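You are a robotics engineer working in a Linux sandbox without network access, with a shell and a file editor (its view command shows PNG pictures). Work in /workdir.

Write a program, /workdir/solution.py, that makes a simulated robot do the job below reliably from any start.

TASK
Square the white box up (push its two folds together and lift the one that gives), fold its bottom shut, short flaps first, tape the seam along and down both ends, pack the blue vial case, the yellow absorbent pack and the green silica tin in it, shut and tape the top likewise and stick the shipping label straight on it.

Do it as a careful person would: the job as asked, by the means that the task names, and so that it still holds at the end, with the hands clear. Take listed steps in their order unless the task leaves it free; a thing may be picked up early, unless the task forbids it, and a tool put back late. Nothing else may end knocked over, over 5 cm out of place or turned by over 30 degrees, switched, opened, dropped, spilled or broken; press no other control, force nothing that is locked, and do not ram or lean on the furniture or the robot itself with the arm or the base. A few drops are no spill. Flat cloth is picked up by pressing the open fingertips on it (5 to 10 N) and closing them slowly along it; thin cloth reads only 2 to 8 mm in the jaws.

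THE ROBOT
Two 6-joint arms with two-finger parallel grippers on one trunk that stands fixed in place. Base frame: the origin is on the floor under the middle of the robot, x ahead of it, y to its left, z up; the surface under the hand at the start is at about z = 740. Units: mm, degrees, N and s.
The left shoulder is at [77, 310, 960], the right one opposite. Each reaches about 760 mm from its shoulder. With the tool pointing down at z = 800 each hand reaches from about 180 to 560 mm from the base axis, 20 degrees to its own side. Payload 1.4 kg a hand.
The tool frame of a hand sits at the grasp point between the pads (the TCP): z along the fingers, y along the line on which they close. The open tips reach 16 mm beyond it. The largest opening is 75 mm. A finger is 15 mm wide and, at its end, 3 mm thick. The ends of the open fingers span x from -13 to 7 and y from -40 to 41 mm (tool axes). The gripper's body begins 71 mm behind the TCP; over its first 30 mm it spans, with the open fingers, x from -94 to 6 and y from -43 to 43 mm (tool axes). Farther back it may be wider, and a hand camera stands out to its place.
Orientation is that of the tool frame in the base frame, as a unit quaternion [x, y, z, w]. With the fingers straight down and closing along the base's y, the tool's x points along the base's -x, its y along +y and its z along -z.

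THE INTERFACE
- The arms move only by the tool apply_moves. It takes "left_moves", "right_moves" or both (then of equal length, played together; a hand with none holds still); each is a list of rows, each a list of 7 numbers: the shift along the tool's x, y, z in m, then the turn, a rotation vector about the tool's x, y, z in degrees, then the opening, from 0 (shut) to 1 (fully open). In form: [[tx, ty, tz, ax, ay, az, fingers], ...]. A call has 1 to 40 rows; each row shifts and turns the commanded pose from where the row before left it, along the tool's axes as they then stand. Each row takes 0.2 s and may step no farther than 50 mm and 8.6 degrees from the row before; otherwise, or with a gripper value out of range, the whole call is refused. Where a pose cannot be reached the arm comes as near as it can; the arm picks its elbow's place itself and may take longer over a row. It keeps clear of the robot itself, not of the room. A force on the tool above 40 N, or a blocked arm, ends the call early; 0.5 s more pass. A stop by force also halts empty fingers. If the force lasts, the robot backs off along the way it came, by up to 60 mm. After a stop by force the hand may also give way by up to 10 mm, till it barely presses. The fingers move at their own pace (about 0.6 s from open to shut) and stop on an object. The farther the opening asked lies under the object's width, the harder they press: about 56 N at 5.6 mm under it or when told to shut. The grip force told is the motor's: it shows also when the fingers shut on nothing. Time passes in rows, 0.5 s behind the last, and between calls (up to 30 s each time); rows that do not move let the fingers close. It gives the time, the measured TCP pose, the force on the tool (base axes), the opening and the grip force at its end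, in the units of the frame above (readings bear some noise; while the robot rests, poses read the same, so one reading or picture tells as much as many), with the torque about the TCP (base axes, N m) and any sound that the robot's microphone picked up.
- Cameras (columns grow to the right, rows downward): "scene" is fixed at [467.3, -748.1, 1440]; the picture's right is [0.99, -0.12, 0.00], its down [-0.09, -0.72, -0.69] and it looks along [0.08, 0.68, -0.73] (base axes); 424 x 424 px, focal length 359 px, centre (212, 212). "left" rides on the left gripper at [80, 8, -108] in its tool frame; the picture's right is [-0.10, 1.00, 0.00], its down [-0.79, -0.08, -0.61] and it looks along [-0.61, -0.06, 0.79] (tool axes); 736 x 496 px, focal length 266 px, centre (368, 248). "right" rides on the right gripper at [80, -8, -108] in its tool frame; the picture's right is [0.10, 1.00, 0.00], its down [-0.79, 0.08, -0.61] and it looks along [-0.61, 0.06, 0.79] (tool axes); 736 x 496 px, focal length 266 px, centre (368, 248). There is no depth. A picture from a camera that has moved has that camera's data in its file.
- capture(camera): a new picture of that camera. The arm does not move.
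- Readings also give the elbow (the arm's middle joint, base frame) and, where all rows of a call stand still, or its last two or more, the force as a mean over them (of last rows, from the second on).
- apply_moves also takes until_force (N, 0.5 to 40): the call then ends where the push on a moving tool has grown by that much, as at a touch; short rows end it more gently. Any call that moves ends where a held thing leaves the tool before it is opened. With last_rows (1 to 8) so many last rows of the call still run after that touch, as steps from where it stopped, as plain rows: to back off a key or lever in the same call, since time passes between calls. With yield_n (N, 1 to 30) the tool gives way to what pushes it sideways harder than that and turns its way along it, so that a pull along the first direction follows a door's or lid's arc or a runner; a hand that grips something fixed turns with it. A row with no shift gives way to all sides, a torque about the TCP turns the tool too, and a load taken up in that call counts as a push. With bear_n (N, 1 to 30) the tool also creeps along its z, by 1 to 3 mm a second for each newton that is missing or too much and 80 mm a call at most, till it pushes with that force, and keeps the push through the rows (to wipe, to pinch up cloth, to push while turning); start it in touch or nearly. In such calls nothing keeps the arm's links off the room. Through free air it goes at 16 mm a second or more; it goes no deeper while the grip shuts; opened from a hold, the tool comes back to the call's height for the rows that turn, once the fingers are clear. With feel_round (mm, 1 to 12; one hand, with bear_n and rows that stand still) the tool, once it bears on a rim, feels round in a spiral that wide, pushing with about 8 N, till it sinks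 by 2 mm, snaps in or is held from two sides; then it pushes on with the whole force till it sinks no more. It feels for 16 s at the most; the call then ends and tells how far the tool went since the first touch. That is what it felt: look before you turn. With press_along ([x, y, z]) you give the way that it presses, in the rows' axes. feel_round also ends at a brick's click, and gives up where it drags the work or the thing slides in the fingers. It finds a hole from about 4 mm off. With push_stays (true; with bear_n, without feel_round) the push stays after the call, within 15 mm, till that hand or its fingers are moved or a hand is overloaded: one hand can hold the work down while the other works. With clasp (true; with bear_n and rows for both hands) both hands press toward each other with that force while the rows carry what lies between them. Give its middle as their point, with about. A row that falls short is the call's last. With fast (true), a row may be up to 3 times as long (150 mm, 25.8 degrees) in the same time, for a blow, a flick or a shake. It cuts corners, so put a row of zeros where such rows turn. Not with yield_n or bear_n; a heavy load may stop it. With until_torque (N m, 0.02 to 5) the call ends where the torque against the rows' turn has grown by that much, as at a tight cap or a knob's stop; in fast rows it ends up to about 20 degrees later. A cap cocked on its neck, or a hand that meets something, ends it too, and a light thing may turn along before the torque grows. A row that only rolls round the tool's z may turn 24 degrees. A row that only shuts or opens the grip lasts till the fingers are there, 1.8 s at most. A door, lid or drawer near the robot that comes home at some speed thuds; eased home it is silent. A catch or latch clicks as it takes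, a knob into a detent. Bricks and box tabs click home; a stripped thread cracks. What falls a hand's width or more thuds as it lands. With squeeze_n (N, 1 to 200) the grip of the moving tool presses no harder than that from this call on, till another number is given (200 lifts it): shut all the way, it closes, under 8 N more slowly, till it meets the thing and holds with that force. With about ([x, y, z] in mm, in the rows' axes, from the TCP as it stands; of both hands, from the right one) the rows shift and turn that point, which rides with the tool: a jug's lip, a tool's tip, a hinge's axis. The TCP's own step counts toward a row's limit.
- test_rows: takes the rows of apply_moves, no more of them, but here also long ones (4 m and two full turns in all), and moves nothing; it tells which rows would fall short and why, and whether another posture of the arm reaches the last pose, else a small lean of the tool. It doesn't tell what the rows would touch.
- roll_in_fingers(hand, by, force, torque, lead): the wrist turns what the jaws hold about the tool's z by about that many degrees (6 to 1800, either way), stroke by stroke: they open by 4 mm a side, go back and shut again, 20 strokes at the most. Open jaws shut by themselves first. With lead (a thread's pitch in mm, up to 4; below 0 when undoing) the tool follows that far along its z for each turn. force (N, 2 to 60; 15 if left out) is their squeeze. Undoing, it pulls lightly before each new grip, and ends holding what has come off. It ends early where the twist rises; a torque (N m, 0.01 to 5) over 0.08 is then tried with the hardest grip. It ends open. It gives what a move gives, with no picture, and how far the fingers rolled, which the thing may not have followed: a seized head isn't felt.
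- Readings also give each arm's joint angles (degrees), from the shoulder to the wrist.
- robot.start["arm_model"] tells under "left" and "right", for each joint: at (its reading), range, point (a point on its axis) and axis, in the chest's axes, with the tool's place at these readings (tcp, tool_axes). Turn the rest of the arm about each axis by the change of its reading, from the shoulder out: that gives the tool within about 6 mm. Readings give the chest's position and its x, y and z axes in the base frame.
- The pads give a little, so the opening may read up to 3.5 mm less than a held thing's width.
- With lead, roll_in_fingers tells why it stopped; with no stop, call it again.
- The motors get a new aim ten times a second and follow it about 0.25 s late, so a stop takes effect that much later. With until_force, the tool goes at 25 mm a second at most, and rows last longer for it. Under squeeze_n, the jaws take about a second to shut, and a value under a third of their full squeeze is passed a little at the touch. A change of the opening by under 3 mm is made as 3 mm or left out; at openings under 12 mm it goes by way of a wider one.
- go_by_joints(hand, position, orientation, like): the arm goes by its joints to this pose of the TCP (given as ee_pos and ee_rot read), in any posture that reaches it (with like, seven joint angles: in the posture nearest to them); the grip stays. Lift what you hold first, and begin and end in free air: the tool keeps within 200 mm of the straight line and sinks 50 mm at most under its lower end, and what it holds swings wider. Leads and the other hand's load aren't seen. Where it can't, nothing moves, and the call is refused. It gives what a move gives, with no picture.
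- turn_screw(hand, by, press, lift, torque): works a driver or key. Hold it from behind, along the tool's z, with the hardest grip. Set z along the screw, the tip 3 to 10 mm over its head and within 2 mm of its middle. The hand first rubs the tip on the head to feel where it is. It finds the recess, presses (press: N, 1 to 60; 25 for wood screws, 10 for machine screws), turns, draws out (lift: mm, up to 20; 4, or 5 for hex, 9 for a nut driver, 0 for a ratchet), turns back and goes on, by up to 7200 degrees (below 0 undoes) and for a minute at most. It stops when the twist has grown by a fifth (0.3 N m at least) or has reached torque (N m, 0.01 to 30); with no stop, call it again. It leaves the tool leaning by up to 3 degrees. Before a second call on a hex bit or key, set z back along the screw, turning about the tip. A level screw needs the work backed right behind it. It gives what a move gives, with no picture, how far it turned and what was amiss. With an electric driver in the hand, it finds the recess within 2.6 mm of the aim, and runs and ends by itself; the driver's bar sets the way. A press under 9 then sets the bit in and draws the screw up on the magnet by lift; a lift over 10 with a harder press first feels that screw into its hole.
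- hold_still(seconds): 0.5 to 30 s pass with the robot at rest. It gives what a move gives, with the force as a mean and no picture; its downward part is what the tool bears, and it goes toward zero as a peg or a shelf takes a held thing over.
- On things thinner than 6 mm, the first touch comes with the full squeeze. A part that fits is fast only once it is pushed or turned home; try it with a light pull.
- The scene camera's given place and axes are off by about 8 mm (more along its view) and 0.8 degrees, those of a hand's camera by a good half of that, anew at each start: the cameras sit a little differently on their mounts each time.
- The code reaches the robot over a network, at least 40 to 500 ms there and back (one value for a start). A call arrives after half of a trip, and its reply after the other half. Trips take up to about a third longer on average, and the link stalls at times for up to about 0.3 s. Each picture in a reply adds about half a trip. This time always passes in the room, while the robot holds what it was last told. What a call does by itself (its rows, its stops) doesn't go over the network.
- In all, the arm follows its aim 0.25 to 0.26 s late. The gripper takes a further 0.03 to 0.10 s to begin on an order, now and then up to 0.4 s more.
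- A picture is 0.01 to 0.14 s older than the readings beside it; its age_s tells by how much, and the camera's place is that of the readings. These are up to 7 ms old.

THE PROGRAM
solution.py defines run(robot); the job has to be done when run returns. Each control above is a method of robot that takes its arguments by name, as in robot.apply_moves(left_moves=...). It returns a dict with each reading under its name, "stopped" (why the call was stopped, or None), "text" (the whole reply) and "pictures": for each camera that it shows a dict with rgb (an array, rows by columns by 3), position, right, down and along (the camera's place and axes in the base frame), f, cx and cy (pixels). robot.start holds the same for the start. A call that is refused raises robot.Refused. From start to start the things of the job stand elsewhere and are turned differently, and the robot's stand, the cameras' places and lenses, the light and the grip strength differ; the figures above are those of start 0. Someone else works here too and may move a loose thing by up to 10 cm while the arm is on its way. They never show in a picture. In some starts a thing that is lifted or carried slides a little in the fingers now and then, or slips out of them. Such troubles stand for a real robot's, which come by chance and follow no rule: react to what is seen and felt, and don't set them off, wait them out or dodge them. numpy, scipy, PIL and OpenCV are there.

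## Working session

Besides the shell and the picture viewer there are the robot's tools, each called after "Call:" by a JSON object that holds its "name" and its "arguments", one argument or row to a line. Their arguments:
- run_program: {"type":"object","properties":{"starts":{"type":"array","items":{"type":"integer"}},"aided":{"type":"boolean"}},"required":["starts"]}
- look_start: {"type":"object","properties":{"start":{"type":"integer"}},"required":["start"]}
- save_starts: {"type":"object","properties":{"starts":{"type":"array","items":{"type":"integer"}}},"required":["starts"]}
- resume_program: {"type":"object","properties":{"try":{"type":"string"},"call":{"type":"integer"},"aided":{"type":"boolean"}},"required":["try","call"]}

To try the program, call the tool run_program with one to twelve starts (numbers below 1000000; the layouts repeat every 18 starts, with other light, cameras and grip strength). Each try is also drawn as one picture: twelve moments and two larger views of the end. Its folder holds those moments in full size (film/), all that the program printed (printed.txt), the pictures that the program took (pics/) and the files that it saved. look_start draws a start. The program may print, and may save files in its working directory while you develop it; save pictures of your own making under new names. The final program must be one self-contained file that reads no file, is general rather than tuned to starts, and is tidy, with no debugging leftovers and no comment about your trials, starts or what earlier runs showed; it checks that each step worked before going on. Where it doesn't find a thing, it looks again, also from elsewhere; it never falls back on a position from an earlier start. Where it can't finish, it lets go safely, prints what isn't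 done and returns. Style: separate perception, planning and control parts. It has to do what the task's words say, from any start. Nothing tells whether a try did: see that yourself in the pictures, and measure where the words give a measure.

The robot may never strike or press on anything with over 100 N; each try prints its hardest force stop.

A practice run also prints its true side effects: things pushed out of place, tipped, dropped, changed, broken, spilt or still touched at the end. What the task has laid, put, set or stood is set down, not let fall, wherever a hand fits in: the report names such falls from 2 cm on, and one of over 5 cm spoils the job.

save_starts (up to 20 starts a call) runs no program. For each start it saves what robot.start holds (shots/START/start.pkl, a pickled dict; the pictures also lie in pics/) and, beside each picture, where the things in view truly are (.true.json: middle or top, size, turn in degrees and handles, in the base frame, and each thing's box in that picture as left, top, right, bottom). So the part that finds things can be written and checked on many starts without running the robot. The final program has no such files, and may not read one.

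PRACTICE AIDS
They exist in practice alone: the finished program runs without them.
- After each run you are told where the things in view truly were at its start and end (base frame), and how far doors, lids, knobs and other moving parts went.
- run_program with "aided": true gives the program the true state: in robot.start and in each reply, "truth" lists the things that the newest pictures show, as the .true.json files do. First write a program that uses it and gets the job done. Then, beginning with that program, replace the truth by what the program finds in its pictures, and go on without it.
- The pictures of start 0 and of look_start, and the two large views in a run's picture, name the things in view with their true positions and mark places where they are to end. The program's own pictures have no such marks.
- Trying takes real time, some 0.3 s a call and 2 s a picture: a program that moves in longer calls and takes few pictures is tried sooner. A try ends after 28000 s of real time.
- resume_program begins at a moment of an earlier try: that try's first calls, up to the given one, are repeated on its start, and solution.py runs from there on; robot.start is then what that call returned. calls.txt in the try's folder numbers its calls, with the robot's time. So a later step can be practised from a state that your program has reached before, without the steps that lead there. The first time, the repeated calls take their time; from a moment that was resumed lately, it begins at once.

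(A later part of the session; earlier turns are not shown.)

```bash
cd /workdir && cat src/e_planning3.py; cat dev/harness.py; cat dev/mk.py
```

```text
# --- the recipes ----------------------------------------------------------------------

X, Y = EYE[0], EYE[1]
END_WALL = HALF_LENGTH + HALF_CARD
REST = {hand: Aim(tool_at(hand, mirrored(hand, (-10, -25, 125, 45, 10, 0))), 1.0) for hand in HANDS}


def touch(frame, point, R, into, force=0.0, grip=0.0, down=0.0):
    """The fingertips at a point of a frame, leading with the corner that meets the surface first."""
    x, y, _ = np.tanh(4 * into @ R)
    at = vec(9 * x - 3, 3 * y * (grip == 0), 16)
    return Aim(frame @ placing(at, vec(*point), R), grip, frame.R @ into * force - UP * down, at)


def turning(hand, a, b):
    """Aims from one to another that turn the tool the way its joints can go."""
    start, end = joints_at(hand, a.tool), joints_at(hand, b.tool)
    return [b._replace(tool=Frame(a.tool.toward(b.tool, share).p, tool_at(hand, start + (end - start) * share).R))
            for share in (0.25, 0.5, 0.75, 1)]


def both(aim_of):
    return {hand: aim_of(hand, SIDE[hand]) for hand in HANDS}


def way(start, goal, bow):
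    """Places from a start to a goal, on a line that may bow toward the robot or away."""
    return [start.toward(goal, share).shifted(X * bow * sin(180 * share)) for share in (0.25, 0.5, 0.75, 1)]


@recipe(tilt=(0, 14, 40), apart=(60, 110, 150), near=(-40, 10, 60), bow=(-60, 0, 60))
def dragging(flat, goal, tilt, apart, near, bow):
    """Two fingertips on top of the flat box slide it over the table."""
    def press(place, height, force=0, toward=None):
        def aim(hand, side):
            point = vec(-near, apart * side, 11 + height)
            aim = touch(Frame(), place @ point, leaning(-25 * side, tilt, -25 * side), -UP, force)
            drag = (toward or place) @ point - place @ point
            return aim._replace(push=aim.push + drag / (np.linalg.norm(drag) + 1) * force * 0.6)
        return both(aim)

    script, places = Script(), [flat.place, *way(flat.place, goal, bow)]
    script.add("ready", flat.model, **press(flat.place, 45))
    for force in (0, 5):
        script.add("take", flat.model, **press(flat.place, 0, force))
    for place, toward in zip(places, [*places[1:], goal]):
        script.add("shift", flat.at(place).model, **press(place, 0, 5, toward))
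    for height in (0, 45):
        script.add("leave", **press(goal, height))
    return script


@recipe(left_toward=(-110, -50, -10), left_tilt=(20, 45, 70), right_toward=(10, 55, 120), right_tilt=(20, 42, 70),
        left_roll=(-100, 0, 100), right_roll=(-100, 0, 100), follow=(0, 0.5, 1), near=(-25, 0, 25),
        up=(-15, 10, 30), bow=(-60, 0, 60))
def shifting(carton, goal, left_toward, left_tilt, right_toward, right_tilt, left_roll, right_roll,
             follow, near, up, bow):
    """Two fingertips, one on each end wall, slide the box over the table."""
    lean = {"left": (left_toward, left_tilt, left_toward + left_roll),
            "right": (right_toward, right_tilt, right_toward + right_roll)}

    def hold(place, gap, force=0, raised=0):
        middle = (carton.place.yaw + goal.yaw) / 2
        turn = rot_z(follow * (place.yaw - middle) + (middle - 90) / 2 - place.yaw)
        point = vec(0, near, carton.attitude.p[2] + up + raised) - X * up * sin(carton.lean) * sin(carton.tip)
        return both(lambda hand, side: touch(place, point + X * side * (END_WALL + gap),
                                             turn @ leaning(*lean[hand]), -side * X, force))

    script = Script()
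    script.add("ready", carton.solid, **hold(carton.place, 28, raised=10))
    script.add("take", carton.solid, **hold(carton.place, 0))
    for place in (carton.place, *way(carton.place, goal, bow)):
        script.add("shift", carton.at(place).solid, **hold(place, 0, 8))
    for gap in (0, 25):
        script.add("leave", carton.at(goal).solid, **hold(goal, gap, raised=gap / 3))
    return script


SLACK, UPPER_LAYER = 8.0, 10.2


def lying(angle):
    """The place of the box in that of the flat box, when its short walls have come up by an angle."""
    return level(0, 75 - HALF_WIDTH * cos(angle), 90, 0)


@recipe(station=((450, 500, 560), (-260, -100, 100), (-25, 0, 25)),
        left_toward=(-115, -90, -50), left_tilt=(20, 28, 36), right_lean=(15, 18, 26), right_forward=(5, 14, 30))
def opening(box, height, left_toward, left_tilt, right_lean, right_forward):
    """One open finger of the right hand pushes its fold toward the other and carries it up by friction.

    It takes the walls well past square, so that they spring back to about square. The fold gives
    only if that finger is on the upper layer alone and the left hand's on the lower one.
    """
    start = 0 if box.name == FLAT else 90 - box.lean
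    floor = (box.place @ lying(start).inverse if start else box.place) @ Frame(Y * SLACK)

    def raised_to(angle):
        return Carton(BOX, floor @ lying(angle), tip=90, lean=90 - angle)

    def stop(force=0, down=6, back=0, raised=0):
        point = (0, 185 + back, raised + 6 * sin(left_tilt))
        return touch(floor, point, leaning(left_toward, left_tilt), -Y, force, down=down)

    def finger(angle, gap, z, push=ZERO):
        R, tip = axes((tan(right_forward), tan(right_lean), -1), (-1, 0.15, 0)), vec(6, -FULL_OPENING / 2, 16)
        point = vec(0, -35 - 150 * cos(angle) - gap, 150 * sin(angle) + z)
        return Aim(floor @ placing(tip, point, R), 1.0, floor.R @ push, tip)

    def fold(angle, force, raised=0):
        return finger(angle, 0, 3.5 + raised, vec(0, cos(angle), -sin(angle)) * force)

    script, away = Script(), SLACK + 14
    script.add("ready", box.model, left=stop(0, 0, 0, 35), right=finger(start, away, 40))
    script.add("sound", box.model, left=stop(0, 0), right=finger(start, away, min(height, 1)))
    script.add("sound", left=stop(), right=finger(start, away, min(height, 1), -4 * UP))
    for gap, force in ((12, 0), (-6, 0), (0, 10 * (start < 15))):
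        script.add("take", left=stop(force), right=finger(start, gap, height, Y * force))
    for angle, force in ((9, 12), (9, 28), (16, 22), (28, 14), (45, 9), (60, 8), (75, 8), (90, 8)):
        if angle > start:
            script.add("lift" if angle < 50 else "raise", left=stop(force * cos(angle)), right=fold(angle, force))
    script.add("clear", raised_to(90).model, left=stop(0, 0, 8, 0))
    script.add("clear", raised_to(90).model, left=stop(0, 0, 20, 40))
    script.add("rest", raised_to(135).model, left=REST["left"])
    for angle, force, raised in ((105, 7, 0), (120, 6, 0), (132, 5, 0), (141, 5, 0), (128, 4, 0), (112, 2, 0),
                                 (96, 0, 0), (84, 0, 12), (84, 0, 40)):
        script.add("over", right=fold(angle, force, raised))
    script.result = raised_to(85)
    return script.then(standing_up(script.result, y=np.clip(script.result.place.p[1], -100, 60)))


@recipe(station=((470, 510, 570), (-170, -20, 130), (65, 90, 115)),
        x=(380, 402, 470), y=(-170, -10, 130), yaw=(62, 90, 118), pitch=(7, 15, 22), last=(14, 19, 27),
        lift=(25, 45, 70), up=(-8, 6, 25), deep=(17, 23, 34))
def standing_up(carton, x, y, yaw, pitch, last, lift, up, deep):
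    """Both hands pinch the short flaps that face the robot and turn that end up.

    The wrists cannot turn all the way, so the flaps swing in a light grip for the last part.
    """
    grasp = axes((0, sin(pitch), -cos(pitch)), Y)

    def pinch(box, grip, back=0, raised=0, turn=0):
        return both(lambda hand, side: Aim(box.frame.raised(raised) @ Frame(
            (side * HALF_LENGTH - up * sin(box.lean), -up * cos(box.lean), SHORT_HINGE + FLAP - deep + back), rot_x(turn) @ grasp), grip))

    def tipped(tip):
        box = replace(carton, lean=0.0, tip=tip)
        shift = HALF_WIDTH * (1 - cos(tip)) + box.depth * sin(tip)
        return box.at(level(x, y, yaw) @ Frame(Y * shift))

    script = Script()
    script.add("ready", carton.solid, **pinch(carton, 0.6, 68, 15))
    script.add("take", carton.solid, **pinch(carton, 0.6, 55))
    script.add("take", carton.without(*SHORT_FLAPS), False, **pinch(carton, 0.6))
    for share in np.linspace(0, 1, 7):
        box = replace(carton, lean=0.0, tip=90 + (last - 90) * share,
                      place=carton.place.toward(tipped(last).place, share))
        height = lift + (18 - lift) * share
        script.add("turn", box.at(box.place.raised(height)).solid, **pinch(box, 0, raised=height))
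    script.add("rest", **pinch(tipped(last), 0, raised=1))
    for tip in np.linspace(last, 0, 3)[1:]:
        script.add("swing", tipped(tip).solid, **pinch(tipped(tip), 0, raised=-1, turn=tip - last))
    script.add("leave", tipped(0).solid, **pinch(tipped(0), 0.5, 68, turn=-last - 15))
    script.result = tipped(0)
    return script.then(folding_short(tipped(0)))


FOLDING_STATION = ((380, 425, 470), (-170, -10, 130), (62, 90, 118))
TAPING_STATION = ((440, 502, 550), (-220, -150, 0), (120, 132, 148))
TAPE_END = 54.0
# A flap that has been folded by some angle springs back to about this share of it.
KEPT = 0.42
# The way along each flap's hinge to the robot, for a short flap, or to the left, for a long one.
TOWARD = (-1, 1, 1, -1)


def bending(carton, hand, flap, angle, along, pitch, deep, flipped):
    """A hand pinches a flap and turns it about its hinge. Pushed instead, the light box would slide or shear."""
    toward = TOWARD[flap]
    pointing = vec(-toward * sin(pitch), 0, -cos(pitch))
    grasp = Frame((toward * along, 0, FLAP - deep), axes(pointing, (1 - 2 * flipped) * toward * np.cross(pointing, Y)))
    script, start, end = Script(), carton.flaps[flap], KEPT * angle

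    def add(name, angle, grip, back=0, **other):
        box = carton.folded(angle, flap)
        script.add(name, box.model if back else box.without(flap), False,
                   **{hand: Aim((box.hinge(flap, angle) @ grasp).backed(back), grip)}, **other)

    add("ready", start, 0.6, 70, **{OTHER[hand]: REST[OTHER[hand]]})
    add("take", start, 0.6)
    for step in (*np.linspace(start, angle, 5), (angle + end) / 2, end):
        add("bend", step, 0.0)
    add("bend", end, 0.5)
    add("leave", end, 0.5, 70)
    script.result = carton.folded(end, flap)
    return script


bending_short = recipe(FOLDING_STATION, angle=(36, 42, 50), along=(-45, -10, 25), pitch=(22, 40, 55), deep=(16, 20, 26),
                       flipped=[False])(bending)
bending_long = recipe(angle=(72, 82, 84), along=(78, 88, 92), pitch=(30, 55, 75), deep=(16, 20, 28),
                      flipped=[False, True])(bending)


def on_flap(carton, flap, R, along, angle, force=0, out=HALF_CARD, radius=57):
    """A fingertip on the outside of a flap, with the tool's axes given in those of the box."""
    hinge = replace(carton, lean=0.0).hinge(flap, angle)
    return touch(hinge, (TOWARD[flap] * along, out, radius), hinge.R.T @ carton.frame.R @ R, -Y, force)


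@recipe(station=FOLDING_STATION, forward=(2, 8, 16), near=(-25, -8, 20))
def folding_short(carton, forward, near):
    """Each short flap, already bent, is pushed deep into the box, so that it springs back to about level."""
    def add(name, hands, angle, tilt=32, **how):
        script.add(name, carton.without(*SHORT_FLAPS), **{hand: on_flap(
            carton, HANDS.index(hand), axes((-SIDE[hand] * tan(tilt), -tan(forward), -1), SIDE[hand] * X),
            near, angle, **how) for hand in hands})

    script = Script()
    add("ready", HANDS, 0, out=28, radius=105)
    add("fold", HANDS, 0, out=15)
    for angle, force in ((20, 0), (45, 3), (70, 4), (100, 4), (130, 4)):
        add("fold", HANDS, angle, force=force)
    for hand, (angle, tilt) in product(HANDS, ((145, 20), (160, 8), (170, 7), (160, 8), (145, 20), (130, 35))):
        add("fold", [hand], angle, tilt, force=2)
    for angle, radius in ((100, 57), (60, 57), (30, 110)):
        add("leave", HANDS, angle, radius=radius)
    script.result = carton.folded(85, *SHORT_FLAPS)
    return script


@recipe(right_along=(-40, -15, 40), right_slant=(-0.1, 0.3, 0.9), right_tilt=(15, 30, 50),
        left_along=(-10, 15, 50), left_slant=(0, 0.15, 0.6), left_tilt=(35, 52, 68))
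def folding_long(carton, right_along, right_slant, right_tilt, left_along, left_slant, left_tilt):
    """Both long flaps, already bent, are pushed a little past level."""
    right, left = (right_slant, -sin(right_tilt), -cos(right_tilt)), (-sin(left_tilt), left_slant, -cos(left_tilt))

    def add(name, angle, **how):
        script.add(name, carton.folded(max(angle, 35), *LONG_FLAPS).without(*SHORT_FLAPS),
                   right=on_flap(carton, 2, axes(right, Y), right_along, angle, **how),
                   left=on_flap(carton, 3, axes(left, Y), left_along, angle, **how))

    script = Script()
    add("ready", 15, out=20, radius=105)
    for angle, force in ((15, 0), (35, 0), (55, 4), (75, 8), (90, 10), (106, 12)):
        add("fold", angle, force=force)
    for angle, force in ((80, 4), (45, 0)):
        add("leave", angle, force=force)
    add("leave", 15, out=20, radius=105)
    script.result = carton.folded(46, *LONG_FLAPS)
    return script


@recipe(station=TAPING_STATION, hold_along=(50, 68, 85), hold_tilt=(22, 32, 38), brace_along=(-30, 45, 62),
        brace_toward=(100, 130, 150), brace_tilt=(35, 62, 76), brace_grip=(0.6, 0.8, 1), flip=[0, 180])
def taping(carton, gun, grasp, hold_along, hold_tilt, brace_along, brace_toward, brace_tilt, brace_grip, flip):
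    """The left hand holds the flaps shut, then steadies the box; the right one rolls the tape on."""
    script, top, box = Script(), carton.top, replace(carton, flaps=SHUT).solid
    wall = END_WALL + ROLLER_RADIUS

    def roll(name, along, height, lean, push=ZERO, **left):
        R = axes(Y, (-sin(lean), 0, -cos(lean)))
        place = top @ placing(ROLLER, vec(along, 0, height), R)
        aim = Aim(place @ grasp, 0.0, top.R @ push, grasp.inverse @ ROLLER)
        script.add(name, box, carried=gun.at(place).model, right=aim, **left)

    def hold(height, force=0, back=0):
        return touch(top, (hold_along + back, 0, height), axes((-sin(hold_tilt), 0, -cos(hold_tilt)), X), -UP, force, 1.0)

    def brace(height, force=0):
        across = -66 + brace_grip * FULL_OPENING / 2 * abs(cos(brace_toward))
        return touch(top, (brace_along, across, height), leaning(brace_toward, brace_tilt, brace_toward + flip),
                     -UP, force, brace_grip)

    # The arm is so soft at the roller that it is led clear past each corner before it presses the other way.
    on_top, pause = ROLLER_RADIUS, -25
    roll("ready", -wall - 40, -25, -20, left=hold(95, back=20))
    for height, force in ((45, 0), (0, 12), (0, 26)):
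        script.add("hold", box, left=hold(height, force))
    for along, height, force in ((-wall - 15, -TAPE_END, 0), (-wall, -TAPE_END, 0), (-wall, -TAPE_END, 5), (-wall, -14, 5)):
        roll("wall", along, height, -20, X * force)
    roll("start", -wall, on_top + 10, -20, 3 * X)
    roll("start", 8 - END_WALL, on_top + 10, -15)
    roll("start", 8 - END_WALL, on_top, -15, -6 * UP)
    roll("start", pause, on_top, 0, -6 * UP)
    for aim in (hold(0), hold(35), *turning("left", hold(35), brace(35)), brace(0), brace(0, 28)):
        roll("brace", pause, on_top, 0, -6 * UP, left=aim)
    for along, lean, force in ((40, 20, 6), (80, 35, 6), (END_WALL - 6, 50, 5), (END_WALL + 6, 55, 2), (wall + 8, 60, 0)):
        roll("finish", along, on_top, lean, -force * UP)
    roll("finish", wall + 8, -8, 60)
    for height in (-8, 6 - TAPE_END):
        roll("finish", wall, height, 60, -5 * X)
    roll("cut", wall, -TAPE_END, 30, -4 * X)
    roll("leave", wall + 20, -TAPE_END, 30)
    roll("leave", wall + 20, 45, 30, left=brace(0))
    script.add("leave", box, left=brace(35))
    return script


@recipe(station=((385, 440, 490), (-170, -10, 130), (62, 90, 118)),
        x=(440, 495, 540), y=(-170, -10, 130), yaw=(65, 90, 115), cant=(8, 12, 15), roll=(12, 25, 42), up=(30, 42, 48))
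def laying_down(carton, x, y, yaw, cant, roll, up):
    """The open fingertips clasp the end walls and turn the open end from below toward the robot."""
    fin = vec(0, -cos(roll), -sin(roll))

    def clasp(box, gap, force=0):
        return both(lambda hand, side: touch(
            box.frame, (side * (END_WALL + gap), -up, 0),
            axes(-side * X * cos(cant) - fin * sin(cant), -fin), -side * X, force, 1.0))

    script, lying = Script(), replace(carton, place=level(x, y, yaw), tip=90.0)
    script.add("ready", carton.solid, **clasp(carton, 25))
    for force in (0, 15):
        script.add("take", carton.solid, **clasp(carton, 0, force))
    for share in np.linspace(0, 1, 7):
        box = replace(carton, place=carton.place.toward(lying.place, share).raised(14), tip=180 - 90 * share)
        script.add("turn", box.solid, **clasp(box, 0, 15))
    for gap, force in ((0, 15), (0, 0), (25, 0)):
        script.add("leave", lying.solid, **clasp(lying, gap, force))
    script.result = lying
    return script.then(standing_up(lying, x=420, y=y))


def grasp_of(point, tilt, flipped=False, turn=0.0):
    """The tool in a thing's frame, pointing down and along its x."""
    return Frame(ZERO, rot_z(turn)) @ Frame(point, axes((sin(tilt), 0, -cos(tilt)), X if flipped else -X))


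# The gun can be picked up as it lies only with the near grasp, and worked only with the other.
NEAR_GRASP = grasp_of((-99.5, HANDLE[1], 21), 20)
WORKING_GRASP = grasp_of((-85.5, HANDLE[1], 21), 15, flipped=True)


def add_taking(script, thing, hand, grasp, opening, lift):
    tool = thing.place @ grasp
    script.add("ready", thing.model, **{hand: Aim(tool.backed(75), opening), OTHER[hand]: REST[OTHER[hand]]})
    script.add("take", thing.model, **{hand: Aim(tool, opening)})
    script.add("lift", **{hand: Aim(tool.raised(lift), 0.0)})
    script.grasp = grasp


def moving(thing, hand, grasp, goal, opening, lift):
    script = Script()
    add_taking(script, thing, hand, grasp, opening, lift)
    for place in way(thing.place.raised(lift), goal.raised(lift), 0):
        script.add("carry", carried=thing.at(place).model, **{hand: Aim(place @ grasp, 0.0)})
    script.add("put", **{hand: Aim(goal @ grasp, 0.0)})
    for back in (0, 75):
        script.add("leave", thing.at(goal).model, **{hand: Aim((goal @ grasp).backed(back), opening)})
    script.result = thing.at(goal)
    return script


def item_grasp(item, tilt, ahead, flipped, end, spin):
    height = ITEM_SIZE[item.name][2]
    if item.name == TIN:
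        return grasp_of((0, 0, height - 12), tilt, flipped, spin - item.place.yaw)
    return grasp_of((ahead, 0, height - 10), tilt, flipped, end)


@recipe(tilt=(0, 15, 55), spin=(-100, 0, 100), turn=(-90, 0, 90), lift=(12, 20, 120), end=[0, 180], flipped=[False, True])
def setting_aside(item, hand, spot, tilt, spin, turn, lift, end, flipped):
    grasp = item_grasp(item, tilt, 0, flipped, end, spin)
    return moving(item, hand, grasp, level(*spot[:2], item.place.yaw + turn), 1.0, lift)


@recipe(x=(400, 520, 640), y=(-560, -420, -250), yaw=(30, 62, 100), lift=(15, 25, 60))
def parking_gun(gun, x, y, yaw, lift):
    """The gun is laid down at an angle at which the working grasp is within reach."""
    script = moving(gun, "right", NEAR_GRASP, level(x, y, yaw), 0.7, lift)
    script.update({"next " + name: run for name, run in taking_gun(script.result).items()})
    return script


@recipe(lift=(25, 50, 60))
def returning_gun(gun, home, lift):
    return moving(gun, "right", NEAR_GRASP, home, 0.7, lift)


@recipe()
def taking_gun(gun):
    script = Script()
    add_taking(script, gun, "right", WORKING_GRASP, 0.7, 60)
    return script


FLOOR = HALF_CARD - SHORT_HINGE


# Where each item lies across the box, and how high above its floor. All keep to the middle of its
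# length, where the short flaps can swing down past them.
STOWAGE = {CASE: (-38, 0), PACK: (38, 0), TIN: (-38, ITEM_SIZE[CASE][2])}


@recipe(station=((360, 420, 480), (-170, 0, 150), (55, 90, 125)),
        tilt=(0, 10, 30), ahead=(-10, 5, 20), along=(-7, 0, 7), cant=(13, 15, 17), spin=(-100, 0, 100),
        end=[0, 180], flipped=[False, True])
def packing(carton, item, hand, tilt, ahead, along, cant, spin, end, flipped):
    """An item goes in lengthwise, canted so that the body of the hand stays in the middle of the box."""
    script, width, (across, base) = Script(), ITEM_SIZE[item.name][1], STOWAGE[item.name]
    grasp = item_grasp(item, tilt, ahead, flipped, end, spin)
    add_taking(script, item, hand, grasp, 1.0, 60)
    heading = spin - item.place.yaw if item.name == TIN else end
    R = rot_x(np.sign(across) * cant) @ rot_z(90 + 90 * SIDE[hand] - heading)

    def add(name, height, share, play):
        place = Frame((along, across * share, FLOOR + base + width / 2 * sin(cant) + height), R)
        script.add(name, carton.model, share == 1,
                   **{hand: Aim(carton.frame @ place @ grasp, (width + play) / FULL_OPENING)})

    clear = LONG_HINGE + FLAP + 14 - FLOOR - base
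    add("above", clear, 0, 0)
    for height, share in ((95 - base, 0.45), (50 - base, 1), (0, 1)):
        add("lower", height, share, 0)
    for height, share in ((30, 1), (105 - base, 0.45), (clear, 0)):
        add("leave", height, share, 9)
    return script


# ---- development harness ----
import pickle,sys,types,time,base64,io,traceback,zlib
np.set_printoptions(precision=1,suppress=True,linewidth=200)
class Proxy:
    def __init__(s,robot,n=0): s.robot=robot; s.n=n; s.start=robot.start; s.Refused=robot.Refused; s.truth={}; s.clock=0
    def __getattr__(s,name):
        f=getattr(s.robot,name)
        def call(**k):
            s.n+=1; o=f(**k); t=o.get('truth') or []; t=t['things'] if isinstance(t,dict) else t
            s.clock=o.get('clock',s.clock)
            if name=='capture':
                for x in t: s.truth[x['name']]=dict(x,n=s.n)
            if o.get('heard') or o.get('stopped'): print(f'  [{s.n}] heard',o.get('heard'),'stopped',o.get('stopped'))
            odd=[l for l in o.get('text','').split('\n') if l and not l.startswith(('left_','right_','clock','chest','truth','heard','left joints','right joints','stopped'))] if name!='capture' else []
            if odd: print(f'  [{s.n}] TEXT',' '.join(odd)[:300])
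            return o
        return call
def _new(c): return object.__new__(c)
class _P(pickle.Pickler):
    def persistent_id(s,o):
        if isinstance(o,Proxy): return 'robot'
        if isinstance(o,(type,types.FunctionType)) and globals().get(o.__name__) is o and o.__module__==__name__: return o.__name__
    def reducer_override(s,o):
        if isinstance(o,Thing): return type(o),tuple(getattr(o,f) for f in o.__dataclass_fields__)
        if isinstance(o,(Load,Aim,Block,Balls)): return type(o),tuple(o)
        if isinstance(o,Frame): return Frame,(o.p,o.R)
        if isinstance(o,(Job,Eyes,Bench)): return _new,(type(o),),o.__dict__
        if isinstance(o,Arms): return _new,(Arms,),{**o.__dict__,'reply':{k:v for k,v in o.reply.items() if k not in('pictures','truth')}}
        return NotImplemented
class _U(pickle.Unpickler):
    robot=None
    def persistent_load(s,i): return s.robot if i=='robot' else globals()[i]
def dumps(o): b=io.BytesIO(); _P(b).dump(o); return b.getvalue()
def loads(b,robot=None): u=_U(io.BytesIO(b)); u.robot=robot; return u.load()
def f3(p): return f'({p.p[0]:.0f},{p.p[1]:.0f},{p.yaw:.0f})'
def show(t): return f3(t.place)+(f' tip{t.tip:.0f} lean{t.lean:.0f} {np.round(t.flaps).astype(int).tolist()}'.replace(', ',',') if t.name==BOX else '')
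def true_of(name,T,n):
    T={k:v for k,v in T.items() if v['n']>n-4}; V=np.array
    if name in (BOX,FLAT):
        if 'white box' not in T: return ''
        if name==FLAT: return f3(level(*T['white box']['centre'][:2],T['white box']['yaw']+90)@Frame((0,-75,0)))
        W={k:T['white box %s wall'%k] for k in ('right','back','left') if 'white box %s wall'%k in T}; F=V(T['white box']['centre'],float)
        if not W: return 'no wall'
        z=-unit(next(iter(W.values()))['axis'])
        if 'back' in W: e=unit(V(W['back']['pivot'],float)-W['back']['centre']); c=(F+W['back']['centre'])/2
        elif 'right' in W: e=unit(V(W['right']['pivot'])-F); c=F+W['right']['centre']-W['right']['pivot']
        else: h=V(W['left']['pivot'],float)-W['left']['centre']; c=F+h; e=unit(F+2*h-W['left']['pivot'])
        fl=' '.join(f"{k.split()[2][0]}{k.split()[3][0]}{v.get('now',0):.0f}" for k,v in T.items() if k.endswith('flap') and abs(v.get('now',0))>3)
        return f"({c[0]:.0f},{c[1]:.0f},{bearing(e[1],e[0])%180:.0f}) z{c[2]:.0f} tip{np.degrees(np.arccos(z[2])):.0f} wall{next(iter(W.values())).get('now',0):.0f} {fl}"
    k={GUN:'red tape gun',LEAFLET:'box leaflet'}.get(name,name)
    if k not in T: return ''
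    f=level(*T[k]['centre'][:2],T[k]['yaw']+90*(name==FEEDER))
    return f3(f@Frame((37.5,8.5,0)) if name==GUN else f)+f" z{T[k]['centre'][2]:.0f}"
COL='marg1 tab1 body1 fing1 marg2 tab2 body2 fing2 arms held edge'.split()
def why(pl,script,lim=3):
    own,oth=pl.shortfalls(script); names=[n for n,r in script.items() for _ in r]; o=[]
    for j in range(own.shape[1]):
        i=own[:,j].argmax()
        if own[i,j]>lim: o.append(f'{COL[j]}@{names[i]}{i}={own[i,j]:.0f}')
    for j in range(oth.shape[1]):
        i=oth[:,j].argmax()
        if oth[i,j]>lim and pl.names[j] not in ITEM_SIZE: o.append(f'{pl.names[j][-6:]}/{i%4}@{names[i//4]}{i//4}={oth[i,j]:.0f}')
    return ' '.join(o)
WHY_SHIFT=False; R_=None; LOOKS={}
def instrument():
    find,plan,look=Bench.find,Planner.plan,Eyes.look
    def find2(s,name,views,others=()):
        t=time.process_time(); was=s.things.get(name); ok=find(s,name,views,others)
        if R_.n>45 or not ok: print(f'  [{R_.n}] {name[-6:]}',show(s.things[name]) if ok else 'NOT FOUND, guess '+(show(was) if was else ''),'T',true_of(name,R_.truth,R_.n),f'{time.process_time()-t:.0f}s')
        return ok
    def plan2(s,rec):
        t=time.process_time(); w=rec.write
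        while hasattr(w,'func'): w=w.func
        try: p=plan(s,rec)
        except Trouble:
            p=s._tune(rec,rec.station,ITEM_SIZE); print(' FAIL',w.__name__,f3(p.place or s.thing.place),why(s,p.script)); raise
        if p.place and WHY_SHIFT: h=s._tune(rec,None,ITEM_SIZE); print('   here',f3(s.thing.place),why(s,h.script))
        print(f' {w.__name__}','->'+f3(p.place) if p.place else '',f'w{p.worst:.1f} {time.process_time()-t:.0f}s',[k[-4:] for k in p.in_the_way] or '',why(s,p.script)); return p
    def look2(s,*names,**k):
        vs=look(s,*names,**k)
        if s.scene is not None:
            d=dict(n=R_.n,job=JOB,views=[(v.name,{**v.picture,'rgb':cv2.imencode('.jpg',v.rgb,[1,97])[1]},v.camera,cv2.imencode('.png',v.free)[1],v.white) for v in vs],things=dict(JOB.things),truth=dict(R_.truth),tools={h:s.arms.tool(h) for h in HANDS},load=dict(s.arms.load),bench=(JOB.bench.near,JOB.bench.right,JOB.bench.left))
            open(f'look{R_.n:03d}.pkl','wb').write(dumps(d))
        return vs
    play=Arms._play
    def play2(s,tracks,options):
        try: return play(s,tracks,options)
        finally:
            f=sys._getframe(2)
            while f.f_code.co_name in('follow','grip','travel','move'): f=f.f_back
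            o=f'{R_.n} {f.f_code.co_name} {len(next(iter(tracks.values())))}r'
            for h in tracks:
                a=tracks[h][-1]; t=s.tool(h); o+=f" | {h[0]} at {(a.tool@a.at).round().astype(int)} off {t@a.at-a.tool@a.at} {t.apart(a.tool)[1]:.0f}d ask {a.push.round().astype(int)} push {s.pushing(h,a.at).round().astype(int)} F {np.round(s.reply[h+'_force']).astype(int)} w {s.width(h):.1f}"
            open('moves.txt','a').write(' '.join(o.split()).replace('[ ','[')+'\n')
    Arms._play=play2
    Bench.find,Planner.plan,Eyes.look=find2,plan2,look2
def checkpoint(tag):
    open(f'cp_{tag}.pkl','wb').write(dumps((R_.n,JOB))); print(f'== {tag} call {R_.n} t={R_.clock:.0f}',flush=True)
def snap(tag=''):
    JOB.eyes.look(); print(f'  [{R_.n}] {tag}',true_of(BOX,R_.truth,R_.n))
def run(robot):
    global R_,JOB
    R_=Proxy(robot); instrument()
    if STATE: R_.n,JOB=loads(zlib.decompress(base64.b64decode(STATE)),R_)
    else: JOB=Job(R_)
    job=JOB
    try:
        if EXTRA: exec(EXTRA,globals(),) 
        for k,(what,step) in enumerate(job.steps()):
            if FIRST<=k<LAST:
                checkpoint(k); print('  ',what)
                job.persist(step) if hasattr(job,'persist') and not RAW else step()
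        checkpoint(min(LAST,99))
    except Exception:
        e=sys.exc_info(); print('ERR',repr(e[1])[:200],[f'{f.name}:{f.lineno}' for f in traceback.extract_tb(e[2])][1:]); checkpoint('err')
"""mk.py [FIRST [LAST]] [-s run/tag] [-x extra.py] [-raw] [-final]"""
import sys,glob,base64,zlib,pickle,re
A=sys.argv[1:]; src=''.join(open(f).read() for f in sorted(glob.glob('/workdir/src/[a-y]_*.py')))
def opt(k):
    if k in A: i=A.index(k); v=A[i+1]; del A[i:i+2]; return v
st,ex=opt('-s'),opt('-x'); N=[int(a) for a in A if a.isdigit()]
if '-final' not in A:
    S=None
    if st:
        r,tag=st.split('/'); d=glob.glob(f'/workdir/runs/{r}*')[0]
        if tag[0]=='l':
            exec(open('/workdir/dev/lib.py').read()); o=loads(open(f'{d}/look{int(tag[1:]):03d}.pkl','rb').read(),Proxy.__new__(Proxy)); b=dumps((o['n'],o['job']))
        else: b=open(f'{d}/cp_{tag}.pkl','rb').read()
        S=base64.b64encode(zlib.compress(b)).decode()
        print(d.split('/')[-1],re.findall(rf'== {tag} call \d+',open(d+'/printed.txt').read()))
    src+=open('/workdir/dev/harness.py').read()+f'STATE={S!r}\nFIRST={N[0] if N else 0}\nLAST={N[1] if len(N)>1 else 99}\nRAW={"-raw" in A}\nEXTRA={(open(ex).read() if ex else None)!r}\n'
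open('/workdir/solution.py','w').write(src); compile(src,'solution.py','exec')
```

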